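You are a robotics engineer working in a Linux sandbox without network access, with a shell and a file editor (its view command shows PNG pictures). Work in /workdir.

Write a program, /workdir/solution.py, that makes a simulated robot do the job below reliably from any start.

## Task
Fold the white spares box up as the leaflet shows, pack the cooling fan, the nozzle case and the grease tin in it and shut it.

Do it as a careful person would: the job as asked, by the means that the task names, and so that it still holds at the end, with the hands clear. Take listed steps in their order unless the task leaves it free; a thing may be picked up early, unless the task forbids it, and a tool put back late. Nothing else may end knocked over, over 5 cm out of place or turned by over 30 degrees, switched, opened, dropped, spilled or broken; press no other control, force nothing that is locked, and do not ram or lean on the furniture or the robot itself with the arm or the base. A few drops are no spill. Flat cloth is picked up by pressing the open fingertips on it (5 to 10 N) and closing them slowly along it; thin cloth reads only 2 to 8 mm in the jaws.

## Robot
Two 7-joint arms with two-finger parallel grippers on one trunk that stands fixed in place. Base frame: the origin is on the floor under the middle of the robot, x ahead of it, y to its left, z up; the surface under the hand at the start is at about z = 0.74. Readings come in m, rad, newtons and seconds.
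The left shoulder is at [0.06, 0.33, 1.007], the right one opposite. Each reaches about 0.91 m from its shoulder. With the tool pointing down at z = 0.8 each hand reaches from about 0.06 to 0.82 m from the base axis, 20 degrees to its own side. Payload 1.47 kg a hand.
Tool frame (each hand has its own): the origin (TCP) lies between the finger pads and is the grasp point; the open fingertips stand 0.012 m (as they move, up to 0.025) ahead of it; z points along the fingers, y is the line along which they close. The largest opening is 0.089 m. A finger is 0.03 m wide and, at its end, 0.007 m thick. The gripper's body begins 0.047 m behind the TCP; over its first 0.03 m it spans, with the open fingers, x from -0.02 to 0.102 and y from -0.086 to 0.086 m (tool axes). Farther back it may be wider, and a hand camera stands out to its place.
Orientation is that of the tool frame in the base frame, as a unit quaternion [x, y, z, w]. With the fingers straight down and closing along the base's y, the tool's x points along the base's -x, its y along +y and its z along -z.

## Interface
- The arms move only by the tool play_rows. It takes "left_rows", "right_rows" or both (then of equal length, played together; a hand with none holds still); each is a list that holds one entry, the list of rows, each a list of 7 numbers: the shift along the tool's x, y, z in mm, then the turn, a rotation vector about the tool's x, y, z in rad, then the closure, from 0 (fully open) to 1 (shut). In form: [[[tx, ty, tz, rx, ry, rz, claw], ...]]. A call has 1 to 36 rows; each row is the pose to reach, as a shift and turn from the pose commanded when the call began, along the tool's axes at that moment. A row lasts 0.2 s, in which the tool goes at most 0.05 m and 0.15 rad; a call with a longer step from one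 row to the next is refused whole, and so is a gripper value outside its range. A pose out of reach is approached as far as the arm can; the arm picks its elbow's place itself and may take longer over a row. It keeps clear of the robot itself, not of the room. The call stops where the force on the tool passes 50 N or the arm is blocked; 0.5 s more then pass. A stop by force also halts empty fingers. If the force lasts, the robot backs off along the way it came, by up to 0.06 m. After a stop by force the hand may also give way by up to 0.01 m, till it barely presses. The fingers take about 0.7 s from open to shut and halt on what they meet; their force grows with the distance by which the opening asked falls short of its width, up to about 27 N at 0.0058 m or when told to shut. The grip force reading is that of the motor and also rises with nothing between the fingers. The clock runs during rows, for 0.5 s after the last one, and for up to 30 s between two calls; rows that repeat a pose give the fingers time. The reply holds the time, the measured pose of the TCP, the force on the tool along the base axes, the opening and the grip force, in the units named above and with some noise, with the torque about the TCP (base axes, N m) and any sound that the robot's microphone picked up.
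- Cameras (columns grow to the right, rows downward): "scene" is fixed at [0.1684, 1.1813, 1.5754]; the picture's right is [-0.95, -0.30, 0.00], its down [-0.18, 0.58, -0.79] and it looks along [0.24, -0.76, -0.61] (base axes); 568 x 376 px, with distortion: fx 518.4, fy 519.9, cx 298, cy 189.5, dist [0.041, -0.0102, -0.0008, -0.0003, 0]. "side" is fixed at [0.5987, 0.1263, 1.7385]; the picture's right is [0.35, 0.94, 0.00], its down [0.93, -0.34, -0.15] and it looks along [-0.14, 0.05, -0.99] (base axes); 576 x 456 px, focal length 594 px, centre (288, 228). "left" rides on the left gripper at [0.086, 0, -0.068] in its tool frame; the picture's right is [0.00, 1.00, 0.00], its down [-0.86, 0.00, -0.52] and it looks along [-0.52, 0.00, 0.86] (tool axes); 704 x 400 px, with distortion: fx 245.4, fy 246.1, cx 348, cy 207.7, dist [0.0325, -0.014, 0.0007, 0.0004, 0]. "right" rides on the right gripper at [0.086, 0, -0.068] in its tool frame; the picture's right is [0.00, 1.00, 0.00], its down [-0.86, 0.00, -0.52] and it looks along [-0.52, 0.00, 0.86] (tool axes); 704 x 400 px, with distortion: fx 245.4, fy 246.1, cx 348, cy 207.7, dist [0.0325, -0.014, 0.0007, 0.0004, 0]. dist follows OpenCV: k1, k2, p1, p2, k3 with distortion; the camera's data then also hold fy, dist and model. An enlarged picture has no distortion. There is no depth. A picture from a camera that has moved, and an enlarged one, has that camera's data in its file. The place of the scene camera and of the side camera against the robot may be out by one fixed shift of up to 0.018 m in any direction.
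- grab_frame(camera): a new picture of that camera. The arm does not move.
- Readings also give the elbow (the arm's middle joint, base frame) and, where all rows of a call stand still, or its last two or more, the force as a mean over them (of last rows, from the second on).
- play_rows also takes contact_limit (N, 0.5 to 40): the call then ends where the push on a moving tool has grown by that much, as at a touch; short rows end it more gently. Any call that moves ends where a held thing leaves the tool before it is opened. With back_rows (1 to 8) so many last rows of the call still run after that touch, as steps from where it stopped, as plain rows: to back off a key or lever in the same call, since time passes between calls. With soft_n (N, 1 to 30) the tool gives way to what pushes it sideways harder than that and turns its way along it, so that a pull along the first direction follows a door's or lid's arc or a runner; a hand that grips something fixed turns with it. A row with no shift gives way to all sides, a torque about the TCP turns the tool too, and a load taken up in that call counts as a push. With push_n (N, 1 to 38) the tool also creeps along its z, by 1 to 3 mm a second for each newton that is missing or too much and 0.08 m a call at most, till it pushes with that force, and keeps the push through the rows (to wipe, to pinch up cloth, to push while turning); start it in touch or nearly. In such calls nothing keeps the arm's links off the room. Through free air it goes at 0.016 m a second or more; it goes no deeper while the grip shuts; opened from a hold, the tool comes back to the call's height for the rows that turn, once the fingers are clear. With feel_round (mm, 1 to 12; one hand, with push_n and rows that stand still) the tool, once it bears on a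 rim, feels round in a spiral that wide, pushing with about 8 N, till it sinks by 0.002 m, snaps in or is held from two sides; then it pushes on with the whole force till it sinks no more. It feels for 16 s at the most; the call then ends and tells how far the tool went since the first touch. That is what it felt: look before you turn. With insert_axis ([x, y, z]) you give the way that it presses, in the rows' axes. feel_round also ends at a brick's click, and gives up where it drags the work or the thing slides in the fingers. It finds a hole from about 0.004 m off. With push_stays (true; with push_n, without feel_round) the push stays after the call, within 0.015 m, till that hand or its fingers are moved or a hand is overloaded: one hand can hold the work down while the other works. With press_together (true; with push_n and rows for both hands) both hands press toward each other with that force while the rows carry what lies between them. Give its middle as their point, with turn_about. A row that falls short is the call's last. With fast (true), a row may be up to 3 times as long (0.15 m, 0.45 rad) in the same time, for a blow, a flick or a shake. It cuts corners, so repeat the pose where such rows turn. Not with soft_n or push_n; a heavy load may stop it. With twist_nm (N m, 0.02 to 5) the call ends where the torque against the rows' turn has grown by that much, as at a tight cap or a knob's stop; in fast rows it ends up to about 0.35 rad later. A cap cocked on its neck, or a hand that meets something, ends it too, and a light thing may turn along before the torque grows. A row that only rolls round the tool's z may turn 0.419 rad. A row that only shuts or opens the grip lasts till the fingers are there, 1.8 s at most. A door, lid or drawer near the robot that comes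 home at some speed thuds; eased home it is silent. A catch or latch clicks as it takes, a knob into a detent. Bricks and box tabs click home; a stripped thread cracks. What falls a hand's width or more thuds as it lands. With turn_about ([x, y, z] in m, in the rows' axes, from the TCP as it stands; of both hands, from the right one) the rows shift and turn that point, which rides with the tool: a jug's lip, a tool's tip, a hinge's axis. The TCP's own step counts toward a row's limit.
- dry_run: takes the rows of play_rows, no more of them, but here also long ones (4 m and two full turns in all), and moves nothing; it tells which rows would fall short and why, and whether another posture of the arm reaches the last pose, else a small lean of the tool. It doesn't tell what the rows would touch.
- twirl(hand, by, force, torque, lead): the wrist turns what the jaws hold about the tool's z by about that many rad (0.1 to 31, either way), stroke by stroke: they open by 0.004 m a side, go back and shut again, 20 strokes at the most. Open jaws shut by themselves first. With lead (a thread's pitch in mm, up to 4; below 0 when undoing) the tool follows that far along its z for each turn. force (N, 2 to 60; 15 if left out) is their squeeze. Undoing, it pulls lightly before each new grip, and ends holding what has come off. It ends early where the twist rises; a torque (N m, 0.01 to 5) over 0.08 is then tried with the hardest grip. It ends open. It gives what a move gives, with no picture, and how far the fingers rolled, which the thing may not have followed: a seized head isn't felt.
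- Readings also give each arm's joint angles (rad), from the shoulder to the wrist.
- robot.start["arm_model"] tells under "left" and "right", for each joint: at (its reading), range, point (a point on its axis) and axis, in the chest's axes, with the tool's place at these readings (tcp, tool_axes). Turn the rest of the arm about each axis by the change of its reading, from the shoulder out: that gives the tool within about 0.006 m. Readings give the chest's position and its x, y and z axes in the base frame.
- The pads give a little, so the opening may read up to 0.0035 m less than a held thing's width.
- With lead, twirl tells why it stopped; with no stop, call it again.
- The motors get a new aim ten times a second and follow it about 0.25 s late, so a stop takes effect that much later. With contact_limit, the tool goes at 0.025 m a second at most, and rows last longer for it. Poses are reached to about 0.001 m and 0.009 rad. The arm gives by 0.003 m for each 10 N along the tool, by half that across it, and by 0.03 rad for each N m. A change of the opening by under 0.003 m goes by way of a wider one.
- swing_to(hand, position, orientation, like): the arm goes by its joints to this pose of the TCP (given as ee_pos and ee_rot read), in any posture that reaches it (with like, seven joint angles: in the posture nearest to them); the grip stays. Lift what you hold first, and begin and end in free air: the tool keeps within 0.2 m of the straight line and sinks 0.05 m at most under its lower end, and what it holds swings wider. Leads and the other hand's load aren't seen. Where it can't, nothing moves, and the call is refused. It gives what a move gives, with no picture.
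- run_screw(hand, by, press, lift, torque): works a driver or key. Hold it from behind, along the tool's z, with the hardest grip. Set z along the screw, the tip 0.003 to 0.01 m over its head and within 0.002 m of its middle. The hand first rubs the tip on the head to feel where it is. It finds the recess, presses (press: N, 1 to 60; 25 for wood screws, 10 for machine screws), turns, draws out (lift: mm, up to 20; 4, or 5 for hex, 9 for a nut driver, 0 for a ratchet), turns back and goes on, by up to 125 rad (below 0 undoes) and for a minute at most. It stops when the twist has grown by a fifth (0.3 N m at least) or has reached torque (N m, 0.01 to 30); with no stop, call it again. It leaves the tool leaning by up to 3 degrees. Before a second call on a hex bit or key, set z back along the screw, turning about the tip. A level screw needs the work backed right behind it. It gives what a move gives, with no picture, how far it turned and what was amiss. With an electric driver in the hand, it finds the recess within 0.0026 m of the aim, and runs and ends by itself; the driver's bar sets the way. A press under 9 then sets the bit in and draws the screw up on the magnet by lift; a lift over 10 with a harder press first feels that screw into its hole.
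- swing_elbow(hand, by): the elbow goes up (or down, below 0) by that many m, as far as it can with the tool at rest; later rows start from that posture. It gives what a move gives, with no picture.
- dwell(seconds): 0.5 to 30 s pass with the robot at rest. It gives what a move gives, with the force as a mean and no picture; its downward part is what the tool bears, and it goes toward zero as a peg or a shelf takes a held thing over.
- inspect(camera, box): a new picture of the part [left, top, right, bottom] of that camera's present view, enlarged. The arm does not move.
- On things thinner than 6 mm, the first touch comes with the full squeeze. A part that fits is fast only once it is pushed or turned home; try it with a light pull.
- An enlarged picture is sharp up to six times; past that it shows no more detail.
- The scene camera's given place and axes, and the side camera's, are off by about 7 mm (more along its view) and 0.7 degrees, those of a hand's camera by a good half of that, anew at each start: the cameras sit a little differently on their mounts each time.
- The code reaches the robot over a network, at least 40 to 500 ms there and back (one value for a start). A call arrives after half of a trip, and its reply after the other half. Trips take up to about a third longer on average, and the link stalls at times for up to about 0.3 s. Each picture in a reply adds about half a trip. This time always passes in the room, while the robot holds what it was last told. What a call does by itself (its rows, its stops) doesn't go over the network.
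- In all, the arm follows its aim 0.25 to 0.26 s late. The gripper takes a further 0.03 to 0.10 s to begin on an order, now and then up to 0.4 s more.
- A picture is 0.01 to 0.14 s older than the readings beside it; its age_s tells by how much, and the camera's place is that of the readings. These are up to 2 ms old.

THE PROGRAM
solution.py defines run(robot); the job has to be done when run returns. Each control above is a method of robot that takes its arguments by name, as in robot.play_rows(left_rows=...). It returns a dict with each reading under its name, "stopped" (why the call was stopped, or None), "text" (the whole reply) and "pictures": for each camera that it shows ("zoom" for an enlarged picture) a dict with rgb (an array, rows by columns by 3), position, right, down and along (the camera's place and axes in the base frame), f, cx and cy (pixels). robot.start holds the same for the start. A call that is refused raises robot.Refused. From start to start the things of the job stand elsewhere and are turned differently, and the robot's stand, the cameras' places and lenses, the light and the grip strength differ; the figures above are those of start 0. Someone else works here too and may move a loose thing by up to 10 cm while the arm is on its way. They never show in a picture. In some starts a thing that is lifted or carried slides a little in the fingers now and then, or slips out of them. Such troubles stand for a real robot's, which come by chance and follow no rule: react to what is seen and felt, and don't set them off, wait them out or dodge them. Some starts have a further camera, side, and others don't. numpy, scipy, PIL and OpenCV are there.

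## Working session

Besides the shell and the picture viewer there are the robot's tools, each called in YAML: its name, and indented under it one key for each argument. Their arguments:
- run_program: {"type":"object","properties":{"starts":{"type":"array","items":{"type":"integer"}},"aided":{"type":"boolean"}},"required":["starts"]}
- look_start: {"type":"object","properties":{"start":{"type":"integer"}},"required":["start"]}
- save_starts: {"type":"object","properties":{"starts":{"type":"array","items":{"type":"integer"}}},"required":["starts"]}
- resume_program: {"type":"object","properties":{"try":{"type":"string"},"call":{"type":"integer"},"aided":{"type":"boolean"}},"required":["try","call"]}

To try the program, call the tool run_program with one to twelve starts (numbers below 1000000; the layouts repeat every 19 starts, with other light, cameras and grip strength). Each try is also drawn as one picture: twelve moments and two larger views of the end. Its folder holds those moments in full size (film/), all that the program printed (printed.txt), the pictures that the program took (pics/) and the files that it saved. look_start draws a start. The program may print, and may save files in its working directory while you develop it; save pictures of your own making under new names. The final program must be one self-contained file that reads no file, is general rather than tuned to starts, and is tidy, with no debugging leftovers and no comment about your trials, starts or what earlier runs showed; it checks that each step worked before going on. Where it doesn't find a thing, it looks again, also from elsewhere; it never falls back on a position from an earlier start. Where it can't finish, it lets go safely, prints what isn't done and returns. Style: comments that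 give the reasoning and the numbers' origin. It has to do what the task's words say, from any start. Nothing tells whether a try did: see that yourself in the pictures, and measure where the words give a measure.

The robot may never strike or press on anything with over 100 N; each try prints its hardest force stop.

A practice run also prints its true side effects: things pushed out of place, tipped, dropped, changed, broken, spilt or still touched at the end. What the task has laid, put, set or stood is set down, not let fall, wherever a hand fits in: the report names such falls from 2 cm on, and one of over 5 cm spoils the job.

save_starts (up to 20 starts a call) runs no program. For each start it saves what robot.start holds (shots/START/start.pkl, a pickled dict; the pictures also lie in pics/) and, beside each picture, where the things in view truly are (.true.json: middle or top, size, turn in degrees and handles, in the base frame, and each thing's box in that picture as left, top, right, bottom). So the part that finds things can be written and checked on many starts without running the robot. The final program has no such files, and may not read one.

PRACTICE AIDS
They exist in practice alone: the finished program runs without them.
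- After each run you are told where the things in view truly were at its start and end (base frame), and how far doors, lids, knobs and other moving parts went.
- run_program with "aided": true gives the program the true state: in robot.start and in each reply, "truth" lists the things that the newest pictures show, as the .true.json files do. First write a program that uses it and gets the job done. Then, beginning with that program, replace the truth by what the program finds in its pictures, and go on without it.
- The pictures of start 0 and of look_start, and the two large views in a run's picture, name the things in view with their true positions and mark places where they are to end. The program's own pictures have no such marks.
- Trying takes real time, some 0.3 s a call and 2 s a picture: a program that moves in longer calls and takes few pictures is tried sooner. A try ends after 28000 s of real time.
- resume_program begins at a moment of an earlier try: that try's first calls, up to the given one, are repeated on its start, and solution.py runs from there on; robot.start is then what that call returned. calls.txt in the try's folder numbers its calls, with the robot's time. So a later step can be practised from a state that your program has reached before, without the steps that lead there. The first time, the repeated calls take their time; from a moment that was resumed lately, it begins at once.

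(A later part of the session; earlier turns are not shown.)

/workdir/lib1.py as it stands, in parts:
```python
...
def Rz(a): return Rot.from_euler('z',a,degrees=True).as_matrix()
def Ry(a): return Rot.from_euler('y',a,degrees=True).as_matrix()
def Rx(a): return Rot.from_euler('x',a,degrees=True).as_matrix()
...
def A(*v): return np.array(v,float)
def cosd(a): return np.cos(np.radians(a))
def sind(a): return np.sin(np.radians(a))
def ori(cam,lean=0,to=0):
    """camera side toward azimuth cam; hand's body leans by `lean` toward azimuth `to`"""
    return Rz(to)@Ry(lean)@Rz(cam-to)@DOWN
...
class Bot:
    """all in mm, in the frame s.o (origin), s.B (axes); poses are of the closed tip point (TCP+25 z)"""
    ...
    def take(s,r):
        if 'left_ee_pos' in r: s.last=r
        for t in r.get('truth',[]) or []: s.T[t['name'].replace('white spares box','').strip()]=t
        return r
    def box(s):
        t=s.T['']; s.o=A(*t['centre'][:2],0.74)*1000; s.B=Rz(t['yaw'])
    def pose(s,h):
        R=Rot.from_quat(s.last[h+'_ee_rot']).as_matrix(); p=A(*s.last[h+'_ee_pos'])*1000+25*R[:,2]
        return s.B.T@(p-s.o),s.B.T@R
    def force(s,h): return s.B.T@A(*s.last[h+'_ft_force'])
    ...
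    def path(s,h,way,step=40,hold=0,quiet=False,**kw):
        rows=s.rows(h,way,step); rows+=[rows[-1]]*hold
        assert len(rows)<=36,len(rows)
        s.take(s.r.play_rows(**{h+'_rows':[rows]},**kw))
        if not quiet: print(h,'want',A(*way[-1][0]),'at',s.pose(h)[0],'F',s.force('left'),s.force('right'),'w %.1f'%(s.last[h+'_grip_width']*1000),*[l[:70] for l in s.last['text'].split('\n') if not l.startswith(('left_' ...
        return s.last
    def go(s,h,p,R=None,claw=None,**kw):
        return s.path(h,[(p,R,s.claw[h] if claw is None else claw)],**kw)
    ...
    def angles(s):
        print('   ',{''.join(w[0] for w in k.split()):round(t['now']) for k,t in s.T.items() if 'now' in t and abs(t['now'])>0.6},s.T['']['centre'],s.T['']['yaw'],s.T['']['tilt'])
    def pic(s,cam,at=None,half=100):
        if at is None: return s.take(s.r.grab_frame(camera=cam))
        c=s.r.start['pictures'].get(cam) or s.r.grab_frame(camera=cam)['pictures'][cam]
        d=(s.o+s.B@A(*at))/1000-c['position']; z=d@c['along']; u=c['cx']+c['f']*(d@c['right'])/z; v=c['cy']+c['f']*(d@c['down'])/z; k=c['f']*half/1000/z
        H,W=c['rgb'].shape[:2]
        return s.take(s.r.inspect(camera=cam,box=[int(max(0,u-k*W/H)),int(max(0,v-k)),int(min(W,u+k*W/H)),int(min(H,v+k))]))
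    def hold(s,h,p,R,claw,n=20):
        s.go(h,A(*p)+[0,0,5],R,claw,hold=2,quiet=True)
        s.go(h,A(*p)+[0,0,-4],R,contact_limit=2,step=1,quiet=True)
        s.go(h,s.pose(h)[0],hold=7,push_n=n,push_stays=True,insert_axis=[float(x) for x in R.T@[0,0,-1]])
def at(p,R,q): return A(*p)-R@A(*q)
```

resume_program:
  try: "020_start14"
  call: 24
  aided: true

```text
start 14: the program ran to its end; ended at 205 s after 25 calls; force stops 1, the hardest at 59 N; side effects: spares box is still touched; picture: runs/021_start14/film.png
truly, at the start (base frame, m): white spares box middle [0.462, 0.122, 0.741], turned -5.0 degrees; cooling fan middle [0.276, -0.07, 0.75], turned -130.0 degrees; white spares box inside top [0.462, 0.124, 0.743], turned -5.0 degrees; nozzle case middle [0.501, -0.156, 0.75], turned 60.0 degrees; grease tin middle [0.358, -0.155, 0.75], turned 0.0 degrees; white spares box back wall middle [0.471, 0.228, 0.741], turned to -0.0 degrees (shut 90.0, open 0.0); white spares box right back ear middle [0.587, 0.218, 0.741], turned to 0.0 degrees (shut 90.0, open 0.0); white spares box lid middle [0.48, 0.329, 0.741], turned to 0.0 degrees (shut 90.0, open 0.0); white spares box right side middle [0.578, 0.112, 0.741], turned to 0.0 degrees (shut 90.0, open 0.0); white spares box left back ear middle [0.356, 0.237, 0.741], turned to 0.0 degrees (shut 90.0, open 0.0); white spares box right lid wing middle [0.586, 0.323, 0.741], turned to 0.0 degrees (shut 90.0, open 0.0); white spares box left side middle [0.346, 0.132, 0.741], turned to 0.0 degrees (shut 90.0, open 0.0); leaflet middle [0.737, 0.273, 0.873], turned -99.0 degrees; white spares box left lid wing middle [0.375, 0.341, 0.741], turned to 0.0 degrees (shut 90.0, open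 0.0); white spares box front wall middle [0.453, 0.016, 0.741], turned to -0.0 degrees (shut 90.0, open 0.0); white spares box lid flap middle [0.488, 0.425, 0.741], turned to 0.0 degrees (shut 90.0, open 0.0)
truly, at the end (base frame, m): white spares box middle [0.474, 0.128, 0.741], turned 0.0 degrees; cooling fan middle [0.276, -0.07, 0.75], turned -130.0 degrees; white spares box inside top [0.474, 0.13, 0.743], turned 0.0 degrees; nozzle case middle [0.501, -0.156, 0.75], turned 60.0 degrees; grease tin middle [0.358, -0.155, 0.75], turned 0.0 degrees; white spares box left side middle [0.378, 0.128, 0.766], turned to 79.2 degrees (shut 90.0, open 0.0); white spares box back wall middle [0.475, 0.235, 0.741], turned to 0.1 degrees (shut 90.0, open 0.0); white spares box left front ear middle [0.378, 0.021, 0.766], turned to -0.3 degrees (shut 90.0, open 0.0); white spares box front wall middle [0.474, 0.022, 0.742], turned to 0.0 degrees (shut 90.0, open 0.0); white spares box left back ear middle [0.378, 0.234, 0.765], turned to -0.4 degrees (shut 90.0, open 0.0); white spares box right side middle [0.591, 0.128, 0.742], turned to 0.2 degrees (shut 90.0, open 0.0); white spares box wall top middle [0.474, -0.006, 0.742], turned to -0.0 degrees (shut 90.0, open 0.0); white spares box right back ear middle [0.59, 0.234, 0.742], turned to 0.2 degrees (shut 90.0, open 0.0); white spares box inner wall middle [0.474, -0.033, 0.742], turned to -0.0 degrees (shut 90.0, open 0.0); white spares box lid middle [0.475, 0.336, 0.742], turned to -0.1 degrees (shut 90.0, open 0.0); white spares box right front ear middle [0.59, 0.021, 0.742], turned to -0.0 degrees (shut 90.0, open 0.0)
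truly, parts that move: white spares box back wall turns from 90 (shut) to 0 (open) degrees: -0 at the start, -0 to 0.3 on the way, 0.1 at the end; white spares box right back ear turns from 90 (shut) to 0 (open) degrees: 0 at the start, 0 to 0.2 on the way, 0.2 at the end; white spares box lid turns from 90 (shut) to 0 (open) degrees: 0 at the start, -0.2 to 0 on the way, -0.1 at the end; white spares box right side turns from 90 (shut) to 0 (open) degrees: 0 at the start, 0 to 0.2 on the way, 0.2 at the end; white spares box left back ear turns from 90 (shut) to 0 (open) degrees: 0 at the start, -0.4 to 0.1 on the way, -0.4 at the end; white spares box right lid wing turns from 90 (shut) to 0 (open) degrees: 0 at the start, 0 to 0 on the way, -0 at the end; white spares box left side turns from 90 (shut) to 0 (open) degrees: 0 at the start, 0 to 133.9 on the way, 79.2 at the end; white spares box left lid wing turns from 90 (shut) to 0 (open) degrees: 0 at the start, 0 to 0 on the way, 0 at the end
[-135.6  -44.2   18. ] [-0.1  0.3  0.5] 44.4 Ft -0.3 Fr 0.4 [0.467, 0.123, 0.741] 0 [ 1.3 -0.7 33.1] 
to 60
[-113.3  -45.1   35.8] [-1.6 -0.8  0. ] 62.0 Ft 1.5 Fr 0.8 [0.466, 0.123, 0.741] 0 [ 0.9 -1.2 33.9] 
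[-122.6  -44.9   25.4] [-0.3 -0.1 -0.7] 46.6 Ft 0.7 Fr -0.3 [0.466, 0.123, 0.741] 0 [ 1.2 -0.8 33.3] 
[-128.3  -45.1   17.5] [ 0.4 -0.6 -0.6] 44.4 Ft 0.1 Fr -0.7 [0.466, 0.123, 0.741] 0 [ 1.1  0.3 33.5] 
to 88
[-95.9 -45.2  40.4] [-3.7 -0.1 -0.9] 86.7 Ft 3.8 Fr -0.7 [0.466, 0.123, 0.741] 0 [ 1.2 -0.3 33.1] 
[-106.5  -45.    38.6] [-2.   0.8 -0.1] 70.8 Ft 1.9 Fr 0.5 [0.466, 0.123, 0.741] 0 [ 0.7 -0.9 32.7] 
[-128.3  -44.9   17.2] [ 0.6 -0.1 -0.6] 47.0 Ft -0.0 Fr -0.9 [0.466, 0.123, 0.741] 0 [ 0.9 -0.  33.1] 
to 110
[-81.6 -44.5  39.7] [-6.6 -2.5  1.4] 107.5 Ft 6.8 Fr -0.7 [0.466, 0.123, 0.741] 0 [ 3.1 -0.4 33.7] 
[-90.9 -45.4  41.5] [-2.5  1.3  0.5] 93.7 Ft 2.5 Fr 0.3 [0.467, 0.123, 0.741] 0 [ 1.1 -0.3 33.7] 
[-128.1  -44.9   16.7] [0.1 0.  0. ] 56.2 Ft -0.1 Fr -0.1 [0.466, 0.123, 0.741] 0 [-0.1 -0.2 33.9] 
to 130
[-70.7 -44.2  35.4] [-10.1  -2.    5.5] 124.3 Ft 11.4 Fr -1.1 [0.467, 0.123, 0.741] 0 [ 5.7 -1.1 34.4] 
[-69.5 -44.7  35. ] [-12.9  -2.3  10.7] 124.8 Ft 16.7 Fr 1.4 [0.467, 0.123, 0.741] 0 [ 7.2 -1.  32.7] 
[-73.5 -45.8  34.8] [-0.7  0.6 -0.6] 123.8 Ft 0.3 Fr -0.9 [0.467, 0.123, 0.741] 0 [ 5.3 -0.6 35.4] 
[-125.4  -44.1   23. ] [-0.1  0.3 -0.2] 123.7 Ft -0.0 Fr -0.2 [0.467, 0.123, 0.741] 0 [ 5.2 -0.9 36. ] 
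to 150
[-65.3 -44.7  29.9] [-17.3  -5.   16.4] 133.1 Ft 23.8 Fr 0.2 [0.468, 0.124, 0.741] 0 [10.8 -0.2 33.4] 
[-62.7 -43.8  29. ] [-7.6 -1.4  7.9] 133.4 Ft 11.0 Fr 0.5 [0.47, 0.126, 0.741] 0 [ 8.8  1.5 35.2] 
[-112.6  -47.3   29.4] [ 0.3 -0.1  0.8] 133.0 Ft 0.3 Fr 0.8 [0.47, 0.126, 0.741] 0 [ 9.   2.5 35.3] 
to 170
[-63.8 -44.4  25. ] [-27.6 -10.9  31.6] 133.9 Ft 41.8 Fr 3.6 [0.471, 0.127, 0.741] 0 [11.5  3.1 33.4] 
[-62.3 -44.3  25.7] [-2.3 -0.8  2.4] 133.3 Ft 3.3 Fr 0.2 [0.473, 0.128, 0.741] 0 [0.1 0.1 5. ] stopped in row 2 (right hand): the force on the tool passed its limit at 59 N (the readings are from after the stop); the commanded pose is now the measured one
[-103.   -44.4   37.5] [0.6 0.1 0.3] 79.2 Ft -0.6 Fr 0.2 [0.474, 0.129, 0.741] 0 [-1.   0.2  6. ] 
    {'ls': 79} [0.474, 0.128, 0.741] 0.0 0
    {'ls': 79} [0.474, 0.128, 0.741] 0.0 0
```

```bash
cd /workdir; cat lib1.py > solution.py; cat >> solution.py <<'E'
def run(robot):
    b=Bot(robot); b.box()
    R0=ori(-90)
    RL=ori(-90,35,90)
    b.go('left',(0,32,20),RL,quiet=True);b.go('left',(45,40,25),RL,1,quiet=True)
    b.hold('left',(45,40,11),RL,1,30)
    RR=lambda be,L,ps: Rz(ps)@Ry(-be)@Rx(L)@R0
    q=R0.T@A(-44.5,0,13.7)
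    e=lambda: b.pose('right')[0]+b.pose('right')[1]@q
    def ep(pts,step=40,**kw):
        b.path('right',[(at(p,R,q),R) for p,R in pts],quiet=True,hold=4,step=step,**kw)
        a=b.T['left side']['now'];F=b.force('right')
        print(e(),F,a,'Ft %.1f Fr %.1f'%(-F@[sind(a),0,cosd(a)],-F@[cosd(a),0,-sind(a)]),b.T['']['centre'],b.T['']['tilt'],b.force('left'),b.last['stopped'] or '')
    y=-45; R=RR(20,5,0); r=40
    def Q(a): return ((-91.5-r*cosd(a)-1.5*sind(a),y,1.5+r*sind(a)-1.5*cosd(a)),R)
    ep([((-135,y,18),R)])
    for a,w in ((110,0),(130,0),(150,0),(150,0),(150,20),(165,0),(178,0),(178,20)):
        cur=b.T['left side']['now']
        print('to',a,w)
        ep([Q(t) for t in np.linspace(cur-10,a,8)])
        if w:
            b.take(robot.dwell(seconds=w)); print(b.force('right'))
        ep([Q(t) for t in np.linspace(a,max(a-95,25),8)])
    b.take(robot.dwell(seconds=30)); b.angles()
    b.take(robot.dwell(seconds=30)); b.angles()
    b.pic('scene',(-100,0,20))
E
```

```text
(no output)
```

resume_program:
  try: "020_start14"
  call: 24
  aided: true

```text
start 14: the program ran to its end; ended at 229 s after 28 calls; force stops 0; side effects: spares box is still touched; picture: runs/022_start14/film.png
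truly, at the start (base frame, m): white spares box middle [0.462, 0.122, 0.741], turned -5.0 degrees; cooling fan middle [0.276, -0.07, 0.75], turned -130.0 degrees; white spares box inside top [0.462, 0.124, 0.743], turned -5.0 degrees; nozzle case middle [0.501, -0.156, 0.75], turned 60.0 degrees; grease tin middle [0.358, -0.155, 0.75], turned 0.0 degrees; white spares box back wall middle [0.471, 0.228, 0.741], turned to -0.0 degrees (shut 90.0, open 0.0); white spares box right back ear middle [0.587, 0.218, 0.741], turned to 0.0 degrees (shut 90.0, open 0.0); white spares box lid middle [0.48, 0.329, 0.741], turned to 0.0 degrees (shut 90.0, open 0.0); white spares box right side middle [0.578, 0.112, 0.741], turned to 0.0 degrees (shut 90.0, open 0.0); white spares box left back ear middle [0.356, 0.237, 0.741], turned to 0.0 degrees (shut 90.0, open 0.0); white spares box right lid wing middle [0.586, 0.323, 0.741], turned to 0.0 degrees (shut 90.0, open 0.0); white spares box left side middle [0.346, 0.132, 0.741], turned to 0.0 degrees (shut 90.0, open 0.0); leaflet middle [0.737, 0.273, 0.873], turned -99.0 degrees; white spares box left lid wing middle [0.375, 0.341, 0.741], turned to 0.0 degrees (shut 90.0, open 0.0); white spares box front wall middle [0.453, 0.016, 0.741], turned to -0.0 degrees (shut 90.0, open 0.0); white spares box lid flap middle [0.488, 0.425, 0.741], turned to 0.0 degrees (shut 90.0, open 0.0)
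truly, at the end (base frame, m): white spares box middle [0.473, 0.122, 0.741], turned -2.0 degrees; cooling fan middle [0.276, -0.07, 0.75], turned -130.0 degrees; white spares box inside top [0.473, 0.124, 0.743], turned -2.0 degrees; nozzle case middle [0.501, -0.156, 0.75], turned 60.0 degrees; grease tin middle [0.358, -0.155, 0.75], turned 0.0 degrees; white spares box left side middle [0.384, 0.126, 0.766], turned to 95.6 degrees (shut 90.0, open 0.0); white spares box back wall middle [0.477, 0.228, 0.742], turned to 0.3 degrees (shut 90.0, open 0.0); white spares box left front ear middle [0.359, 0.027, 0.768], turned to -43.7 degrees (shut 90.0, open 0.0); white spares box right back ear middle [0.593, 0.223, 0.742], turned to 0.4 degrees (shut 90.0, open 0.0); white spares box right side middle [0.589, 0.117, 0.742], turned to 0.3 degrees (shut 90.0, open 0.0); white spares box front wall middle [0.468, 0.016, 0.742], turned to 0.3 degrees (shut 90.0, open 0.0); white spares box wall top middle [0.467, -0.012, 0.742], turned to -0.1 degrees (shut 90.0, open 0.0); white spares box inner wall middle [0.466, -0.039, 0.742], turned to -0.0 degrees (shut 90.0, open 0.0); white spares box left back ear middle [0.369, 0.225, 0.768], turned to -43.7 degrees (shut 90.0, open 0.0); white spares box lid middle [0.481, 0.329, 0.742], turned to -0.3 degrees (shut 90.0, open 0.0); white spares box right lid wing middle [0.587, 0.328, 0.742], turned to 0.0 degrees (shut 90.0, open 0.0)
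truly, parts that move: white spares box back wall turns from 90 (shut) to 0 (open) degrees: -0 at the start, -0 to 0.3 on the way, 0.3 at the end; white spares box right back ear turns from 90 (shut) to 0 (open) degrees: 0 at the start, 0 to 0.4 on the way, 0.4 at the end; white spares box lid turns from 90 (shut) to 0 (open) degrees: 0 at the start, -0.3 to 0 on the way, -0.3 at the end; white spares box right side turns from 90 (shut) to 0 (open) degrees: 0 at the start, 0 to 0.3 on the way, 0.3 at the end; white spares box left back ear turns from 90 (shut) to 0 (open) degrees: 0 at the start, -77.3 to 0.1 on the way, -43.7 at the end; white spares box right lid wing turns from 90 (shut) to 0 (open) degrees: 0 at the start, 0 to 0 on the way, 0 at the end; white spares box left side turns from 90 (shut) to 0 (open) degrees: 0 at the start, 0 to 160.7 on the way, 95.6 at the end; white spares box left lid wing turns from 90 (shut) to 0 (open) degrees: 0 at the start, 0 to 0 on the way, 0 at the end
left want [45.8 40.  11.1] at [46.5 40.1 10.2] F [-10.7   3.8  29.8] [-0.1 -0.2 -1. ] w 0.0
[-135.4  -45.2   18. ] [-0.6  0.7 -0.4] 44.3 Ft 0.7 Fr 0.2 [0.464, 0.123, 0.741] 0 [-8.7  3.5 29.9] 
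to 110 0
[-80.2 -45.4  39.6] [-4.2 -0.8 -0.4] 108.4 Ft 3.8 Fr -1.7 [0.467, 0.122, 0.741] 0 [-6.   1.1 29.8] 
[-126.9  -43.9   16.7] [-0.2 -1.   0.2] 56.1 Ft 0.1 Fr 0.3 [0.467, 0.122, 0.741] 0 [-4.9  2.8 29.8] 
to 130 0
[-67.7 -44.9  34.2] [-2.8 -0.6  1.6] 128.4 Ft 3.2 Fr -0.5 [0.467, 0.122, 0.741] 0 [-5.   1.4 29. ] 
[-124.6  -45.6   22.6] [ 0.4  0.6 -0.4] 67.7 Ft -0.2 Fr -0.5 [0.467, 0.122, 0.741] 0 [-4.6  1.3 28.6] 
to 150 0
[-59.9 -44.2  26.5] [-7.7 -2.6  9.1] 143.7 Ft 11.9 Fr -0.8 [0.468, 0.122, 0.741] 0 [-3.8  1.7 27.8] 
[-113.3  -44.7   28.4] [-0.5  0.4 -0.6] 77.0 Ft 0.6 Fr -0.5 [0.468, 0.122, 0.741] 0 [-3.3  0.9 28.8] 
to 150 0
[-59.8 -45.1  26.2] [-7.  -1.8  8.1] 144.2 Ft 10.7 Fr -0.9 [0.468, 0.122, 0.741] 0 [-3.8  0.5 29.3] 
[-113.7  -44.8   28.6] [ 0.3 -0.1  0.4] 80.9 Ft -0.4 Fr 0.3 [0.468, 0.122, 0.741] 0 [-3.8  1.3 29.7] 
to 150 20
[-59.6 -45.5  25.9] [-5.6 -1.5  7.8] 144.1 Ft 9.6 Fr 0.0 [0.468, 0.122, 0.741] 0 [-2.6 -0.1 29.6] 
[-4.7 -1.5  6.2]
[-114.2  -45.3   30.1] [ 0.2 -0.2  0. ] 85.8 Ft -0.2 Fr -0.0 [0.469, 0.122, 0.741] 0 [-2.7  0.3 29.6] 
to 165 0
[-57.4 -44.1  18.5] [-10.8  -1.9  11. ] 151.7 Ft 14.8 Fr -4.3 [0.47, 0.122, 0.741] 0 [-2.1  1.  29.2] 
[-102.3  -46.2   32.9] [ 0.2 -0.8  0.5] 88.5 Ft -0.2 Fr 0.5 [0.47, 0.122, 0.741] 0 [-2.6  1.6 29.5] 
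to 178 0
[-57.7 -43.8  12.1] [-12.3  -3.2  18.4] 160.7 Ft 21.4 Fr -5.5 [0.47, 0.122, 0.741] 0 [-1.8  1.4 28.3] 
[-92.4 -45.5  31.6] [-0.5 -0.3 -0.6] 92.4 Ft 0.5 Fr -0.6 [0.472, 0.122, 0.741] 0 [-1.3  2.7 30. ] 
to 178 20
[-56.5 -44.8  11.8] [-11.4  -2.3  15.8] 160.4 Ft 18.7 Fr -5.4 [0.472, 0.122, 0.741] 0 [-0.8  2.  29.2] 
[-11.   -3.1  15.4]
[-94.3 -44.9  33.3] [ 0.5  0.6 -0.1] 95.6 Ft -0.5 Fr -0.1 [0.473, 0.122, 0.741] 0 [ 1.   1.3 30. ] 
    {'ls': 96, 'lfe': -44, 'lbe': -44} [0.473, 0.122, 0.741] -2.0 0
    {'ls': 96, 'lfe': -44, 'lbe': -44} [0.473, 0.122, 0.741] -2.0 0
```

```bash
cd /workdir; ls; cat lib1.py; ls runs | tail -5; cat pv.py; cat mont.py
```

```text
lib0.py
lib1.py
mont.py
pics
pv.py
runs
shots
solution.py
start0
t1.py
t2.py
truth_dump.py
v
import numpy as np, cv2
from scipy.spatial.transform import Rotation as Rot
np.set_printoptions(precision=1,suppress=True,linewidth=200)
def Rz(a): return Rot.from_euler('z',a,degrees=True).as_matrix()
def Ry(a): return Rot.from_euler('y',a,degrees=True).as_matrix()
def Rx(a): return Rot.from_euler('x',a,degrees=True).as_matrix()
DOWN=np.diag([1.,-1,-1])   # tool x along +x
def A(*v): return np.array(v,float)
def cosd(a): return np.cos(np.radians(a))
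def sind(a): return np.sin(np.radians(a))
def ori(cam,lean=0,to=0):
    """camera side toward azimuth cam; hand's body leans by `lean` toward azimuth `to`"""
    return Rz(to)@Ry(lean)@Rz(cam-to)@DOWN
def tipz(claw):
    w=89*(1-claw)/2
    return 25.-(42*np.sqrt(1-(7/42)**2)-np.sqrt(42**2-(w-7)**2))*13/22.5 if False else np.interp(claw,[0,.25,.5,.75,1],[12,18.3,22.3,24.5,25])
class Bot:
    """all in mm, in the frame s.o (origin), s.B (axes); poses are of the closed tip point (TCP+25 z)"""
    def __init__(s,robot):
        s.r=robot; s.last=robot.start; s.o=A(0,0,0); s.B=np.eye(3)
        s.claw={h:float(np.clip(1-s.last[h+'_grip_width']/0.089,0,1)) for h in('left','right')}
        for h in s.claw:
            if s.claw[h]>0.9: s.claw[h]=1.
            if s.claw[h]<0.03: s.claw[h]=0.
        s.T={}
        s.take(s.last)
    def take(s,r):
        if 'left_ee_pos' in r: s.last=r
        for t in r.get('truth',[]) or []: s.T[t['name'].replace('white spares box','').strip()]=t
        return r
    def box(s):
        t=s.T['']; s.o=A(*t['centre'][:2],0.74)*1000; s.B=Rz(t['yaw'])
    def pose(s,h):
        R=Rot.from_quat(s.last[h+'_ee_rot']).as_matrix(); p=A(*s.last[h+'_ee_pos'])*1000+25*R[:,2]
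        return s.B.T@(p-s.o),s.B.T@R
    def force(s,h): return s.B.T@A(*s.last[h+'_ft_force'])
    def rows(s,h,way,step):
        p0,R0=s.pose(h); t0=p0-25*R0[:,2]; out=[]; pa,Ra,ca=p0,R0,s.claw[h]
        for w in way:
            pb=A(*w[0]); Rb=w[1] if len(w)>1 and w[1] is not None else Ra; cb=w[2] if len(w)>2 else ca
            rv=Rot.from_matrix(Ra.T@Rb).as_rotvec()
            n=int(max(1,np.ceil((np.linalg.norm(pb-pa)+25*np.linalg.norm(rv))/step),np.ceil(np.linalg.norm(rv)/0.13)))
            for i in range(1,n+1):
                R=Ra@Rot.from_rotvec(rv*i/n).as_matrix(); p=pa+(pb-pa)*i/n-25*R[:,2]
                out.append([*(R0.T@(p-t0)),*Rot.from_matrix(R0.T@R).as_rotvec(),ca+(cb-ca)*i/n])
            pa,Ra,ca=pb,Rb,cb
        s.claw[h]=ca
        return [[float(x) for x in r] for r in out]
    def path(s,h,way,step=40,hold=0,quiet=False,**kw):
        rows=s.rows(h,way,step); rows+=[rows[-1]]*hold
        assert len(rows)<=36,len(rows)
        s.take(s.r.play_rows(**{h+'_rows':[rows]},**kw))
        if not quiet: print(h,'want',A(*way[-1][0]),'at',s.pose(h)[0],'F',s.force('left'),s.force('right'),'w %.1f'%(s.last[h+'_grip_width']*1000),*[l[:70] for l in s.last['text'].split('\n') if not l.startswith(('left_','right_','chest','clock','left joints','right joints','truth'))])
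        return s.last
    def go(s,h,p,R=None,claw=None,**kw):
        return s.path(h,[(p,R,s.claw[h] if claw is None else claw)],**kw)
    def swing(s,h,p,R,like=None):
        Rw=s.B@R; pw=(s.o+s.B@A(*p)-25*Rw[:,2])/1000
        s.take(s.r.swing_to(hand=h,position=[float(x) for x in pw],orientation=[float(x) for x in Rot.from_matrix(Rw).as_quat()],**({'like':like} if like else {})))
        print('swing',h,s.pose(h)[0],s.last[h+'_joint angles'])
    def angles(s):
        print('   ',{''.join(w[0] for w in k.split()):round(t['now']) for k,t in s.T.items() if 'now' in t and abs(t['now'])>0.6},s.T['']['centre'],s.T['']['yaw'],s.T['']['tilt'])
    def pic(s,cam,at=None,half=100):
        if at is None: return s.take(s.r.grab_frame(camera=cam))
        c=s.r.start['pictures'].get(cam) or s.r.grab_frame(camera=cam)['pictures'][cam]
        d=(s.o+s.B@A(*at))/1000-c['position']; z=d@c['along']; u=c['cx']+c['f']*(d@c['right'])/z; v=c['cy']+c['f']*(d@c['down'])/z; k=c['f']*half/1000/z
        H,W=c['rgb'].shape[:2]
        return s.take(s.r.inspect(camera=cam,box=[int(max(0,u-k*W/H)),int(max(0,v-k)),int(min(W,u+k*W/H)),int(min(H,v+k))]))
    def hold(s,h,p,R,claw,n=20):
        s.go(h,A(*p)+[0,0,5],R,claw,hold=2,quiet=True)
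        s.go(h,A(*p)+[0,0,-4],R,contact_limit=2,step=1,quiet=True)
        s.go(h,s.pose(h)[0],hold=7,push_n=n,push_stays=True,insert_axis=[float(x) for x in R.T@[0,0,-1]])
def at(p,R,q): return A(*p)-R@A(*q)
018_start14
019_start14
020_start14
021_start14
022_start14
import json,numpy as np,cv2
from PIL import Image
def load(f):
    f=f[:-4] if f.endswith('.png') else f
    d=json.load(open(f+'.json')); d={k:(np.array(v) if isinstance(v,list) else v) for k,v in d.items()}
    d['rgb']=np.array(Image.open(f+'.png').convert('RGB')); return d
def proj(c,P):
    P=np.asarray(P,float)-c['position']; z=P@c['along']; x=P@c['right']/z; y=P@c['down']/z
    if 'dist' in c:
        k1,k2,p1,p2,k3=c['dist']; r2=x*x+y*y; g=1+k1*r2+k2*r2*r2+k3*r2**3
        x,y=x*g+2*p1*x*y+p2*(r2+2*x*x),y*g+p1*(r2+2*y*y)+2*p2*x*y
    return np.stack([c['cx']+c['f']*x,c['cy']+c.get('fy',c['f'])*y],-1)
import sys
from PIL import Image, ImageDraw
# usage: mont.py out cols scale files...
out,cols,sc=sys.argv[1],int(sys.argv[2]),float(sys.argv[3]); fs=sys.argv[4:]
ims=[Image.open(f).convert('RGB') for f in fs]
w=int(max(i.width for i in ims)*sc);h=int(max(i.height for i in ims)*sc)
W=Image.new('RGB',(w*cols,h*((len(ims)+cols-1)//cols)))
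for k,(im,f) in enumerate(zip(ims,fs)):
    im=im.resize((int(im.width*sc),int(im.height*sc)),Image.LANCZOS); ImageDraw.Draw(im).text((3,3),f.split('/')[-1][:-4],fill=(255,0,0))
    W.paste(im,((k%cols)*w,(k//cols)*h))
W.save(out)
```

```bash
cd /workdir; cat solution.py | sed -n '/^def run/,$p'; ls shots/14 shots/14/pics; cat shots/14/pics/*side*.true.json | head -c 6000
```

```text
def run(robot):
    b=Bot(robot); b.box()
    R0=ori(-90)
    RL=ori(-90,35,90)
    b.go('left',(0,32,20),RL,quiet=True);b.go('left',(45,40,25),RL,1,quiet=True)
    b.hold('left',(45,40,11),RL,1,30)
    RR=lambda be,L,ps: Rz(ps)@Ry(-be)@Rx(L)@R0
    q=R0.T@A(-44.5,0,13.7)
    e=lambda: b.pose('right')[0]+b.pose('right')[1]@q
    def ep(pts,step=40,**kw):
        b.path('right',[(at(p,R,q),R) for p,R in pts],quiet=True,hold=4,step=step,**kw)
        a=b.T['left side']['now'];F=b.force('right')
        print(e(),F,a,'Ft %.1f Fr %.1f'%(-F@[sind(a),0,cosd(a)],-F@[cosd(a),0,-sind(a)]),b.T['']['centre'],b.T['']['tilt'],b.force('left'),b.last['stopped'] or '')
    y=-45; R=RR(20,5,0); r=40
    def Q(a): return ((-91.5-r*cosd(a)-1.5*sind(a),y,1.5+r*sind(a)-1.5*cosd(a)),R)
    ep([((-135,y,18),R)])
    for a,w in ((110,0),(130,0),(150,0),(150,0),(150,20),(165,0),(178,0),(178,20)):
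        cur=b.T['left side']['now']
        print('to',a,w)
        ep([Q(t) for t in np.linspace(cur-10,a,8)])
        if w:
            b.take(robot.dwell(seconds=w)); print(b.force('right'))
        ep([Q(t) for t in np.linspace(a,max(a-95,25),8)])
    b.take(robot.dwell(seconds=30)); b.angles()
    b.take(robot.dwell(seconds=30)); b.angles()
    b.pic('scene',(-100,0,20))
shots/14:
pics
start.pkl

shots/14/pics:
000_left.json
000_left.png
000_left.true.json
000_right.json
000_right.png
000_right.true.json
000_scene.json
000_scene.png
000_scene.true.json
000_side.json
000_side.png
000_side.true.json
{"time_s": 0.0, "things": [{"name": "white spares box", "centre": [0.462, 0.122, 0.741], "size": [0.183, 0.163, 0.003], "yaw": -5.0, "tilt": 0, "foot_top_z": [0.74, 0.743], "box": [257, 140, 335, 226]}, {"name": "cooling fan", "centre": [0.276, -0.07, 0.75], "size": [0.05, 0.05, 0.02], "yaw": -130.0, "tilt": 0, "foot_top_z": [0.74, 0.76], "box": [372, 248, 404, 279]}, {"name": "white spares box inside", "top": [0.462, 0.124, 0.743], "size": [0.156, 0.126], "yaw": -5.0}, {"name": "nozzle case", "centre": [0.501, -0.156, 0.75], "size": [0.078, 0.046, 0.02], "yaw": 60.0, "tilt": 0, "foot_top_z": [0.74, 0.76], "box": [401, 144, 442, 179]}, {"name": "grease tin", "centre": [0.358, -0.155, 0.75], "size": [0.045, 0.045, 0.02], "yaw": 0.0, "tilt": 0, "foot_top_z": [0.74, 0.76], "box": [414, 214, 437, 235]}, {"name": "white spares box back wall", "centre": [0.471, 0.228, 0.741], "moves": "turns", "axis": [1.0, -0.09, 0.0], "pivot": [0.469, 0.203, 0.741], "now": -0.0, "shut_open": [90.0, 0.0], "box": [235, 140, 263, 221]}, {"name": "white spares box right back ear", "centre": [0.587, 0.218, 0.741], "handles": [[0.584, 0.239, 0.741]], "moves": "turns", "axis": [1.0, -0.09, 0.0], "pivot":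 [0.585, 0.19, 0.741], "now": 0.0, "shut_open": [90.0, 0.0]}, {"name": "white spares box lid", "centre": [0.48, 0.329, 0.741], "moves": "turns", "axis": [1.0, -0.09, 0.0], "pivot": [0.473, 0.252, 0.741], "now": 0.0, "shut_open": [90.0, 0.0], "box": [166, 140, 239, 218]}, {"name": "white spares box right side", "centre": [0.578, 0.112, 0.741], "moves": "turns", "axis": [-0.09, -1.0, 0.0], "pivot": [0.553, 0.114, 0.741], "now": 0.0, "shut_open": [90.0, 0.0], "box": [264, 122, 335, 145]}, {"name": "white spares box left back ear", "centre": [0.356, 0.237, 0.741], "handles": [[0.367, 0.257, 0.741]], "moves": "turns", "axis": [1.0, -0.09, 0.0], "pivot": [0.353, 0.21, 0.741], "now": 0.0, "shut_open": [90.0, 0.0], "box": [232, 221, 259, 242]}, {"name": "white spares box right lid wing", "centre": [0.586, 0.323, 0.741], "handles": [[0.601, 0.333, 0.741]], "moves": "turns", "axis": [-0.09, -1.0, 0.0], "pivot": [0.567, 0.321, 0.741], "now": 0.0, "shut_open": [90.0, 0.0]}, {"name": "white spares box left side", "centre": [0.346, 0.132, 0.741], "moves": "turns", "axis": [0.09, 1.0, 0.0], "pivot": [0.371, 0.13, 0.741], "now": 0.0, "shut_open": [90.0, 0.0], "box": [257, 221, 330, 247]}, {"name": "leaflet", "centre": [0.737, 0.273, 0.873], "size": [0.42, 0.193, 0.265], "yaw": -99.0, "tilt": 0, "foot_top_z": [0.74, 1.005], "box": [109, 0, 330, 118]}, {"name": "white spares box left lid wing", "centre": [0.375, 0.341, 0.741], "handles": [[0.362, 0.353, 0.741]], "moves": "turns", "axis": [0.09, 1.0, 0.0], "pivot": [0.393, 0.336, 0.741], "now": 0.0, "shut_open": [90.0, 0.0], "box": [169, 213, 232, 234]}, {"name": "white spares box front wall", "centre": [0.453, 0.016, 0.741], "moves": "turns", "axis": [-1.0, 0.09, 0.0], "pivot": [0.455, 0.041, 0.741], "now": -0.0, "shut_open": [90.0, 0.0],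 "box": [332, 144, 358, 227]}, {"name": "white spares box lid flap", "centre": [0.488, 0.425, 0.741], "handles": [[0.489, 0.438, 0.741]], "moves": "turns", "axis": [1.0, -0.09, 0.0], "pivot": [0.486, 0.405, 0.741], "now": 0.0, "shut_open": [90.0, 0.0], "box": [149, 139, 173, 211]}]}
```

View /workdir/start0/pics/000_scene.png

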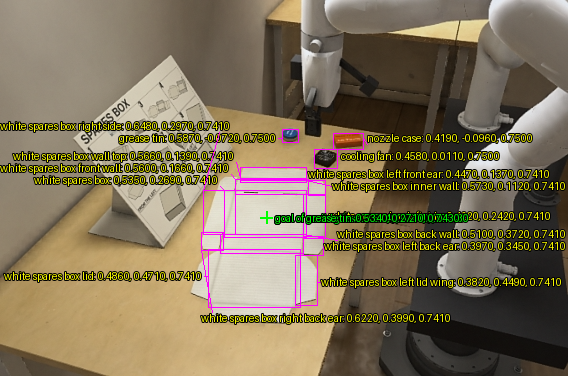

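```bash
cd /workdir; ls v pics | head -80; ls runs/001*/pics runs/002*/pics
```

```text
pics:

v:
a.png
s0.png
side0.png
side1.png
runs/002_start2/pics:
000_left.json
000_left.png
000_right.json
000_right.png
000_scene.json
000_scene.png
000_side.json
000_side.png
002_side.json
002_side.png
003_zoom.json
003_zoom.png
004_zoom.json
004_zoom.png
005_zoom.json
005_zoom.png
006_zoom.json
006_zoom.pngls: cannot access 'runs/001*/pics': No such file or directory
```

```bash
cd /workdir; python mont.py v/a.png 2 1 runs/002_start2/pics/00[3-6]_zoom.png; ls runs; ls runs/003*/pics runs/004*/pics
```

```text
002_start2
003_start2
004_start2
005_start2
006_start14
007_start14
008_start14
009_start14
010_start14
011_start14
012_start14
013_start14
014_start14
015_start14
016_start14
017_start14
018_start14
019_start14
020_start14
021_start14
022_start14
runs/003_start2/pics:
000_left.json
000_left.png
000_right.json
000_right.png
000_scene.json
000_scene.png
000_side.json
000_side.png
002_left.json
002_left.png
003_zoom.json
003_zoom.png
004_zoom.json
004_zoom.png
005_zoom.json
005_zoom.png
006_zoom.json
006_zoom.png
007_zoom.json
007_zoom.png

runs/004_start2/pics:
000_left.json
000_left.png
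000_right.json
000_right.png
000_scene.json
000_scene.png
000_side.json
000_side.png
002_zoom.json
002_zoom.png
003_zoom.json
003_zoom.png
004_zoom.json
004_zoom.png
005_zoom.json
005_zoom.png
008_left.json
008_left.png
009_zoom.json
009_zoom.png
010_zoom.json
010_zoom.png
011_zoom.json
011_zoom.png
013_left.json
013_left.png
014_zoom.json
014_zoom.png
015_zoom.json
015_zoom.png
016_zoom.json
016_zoom.png
019_left.json
019_left.png
020_zoom.json
020_zoom.png
021_zoom.json
021_zoom.png
022_zoom.json
022_zoom.png
```

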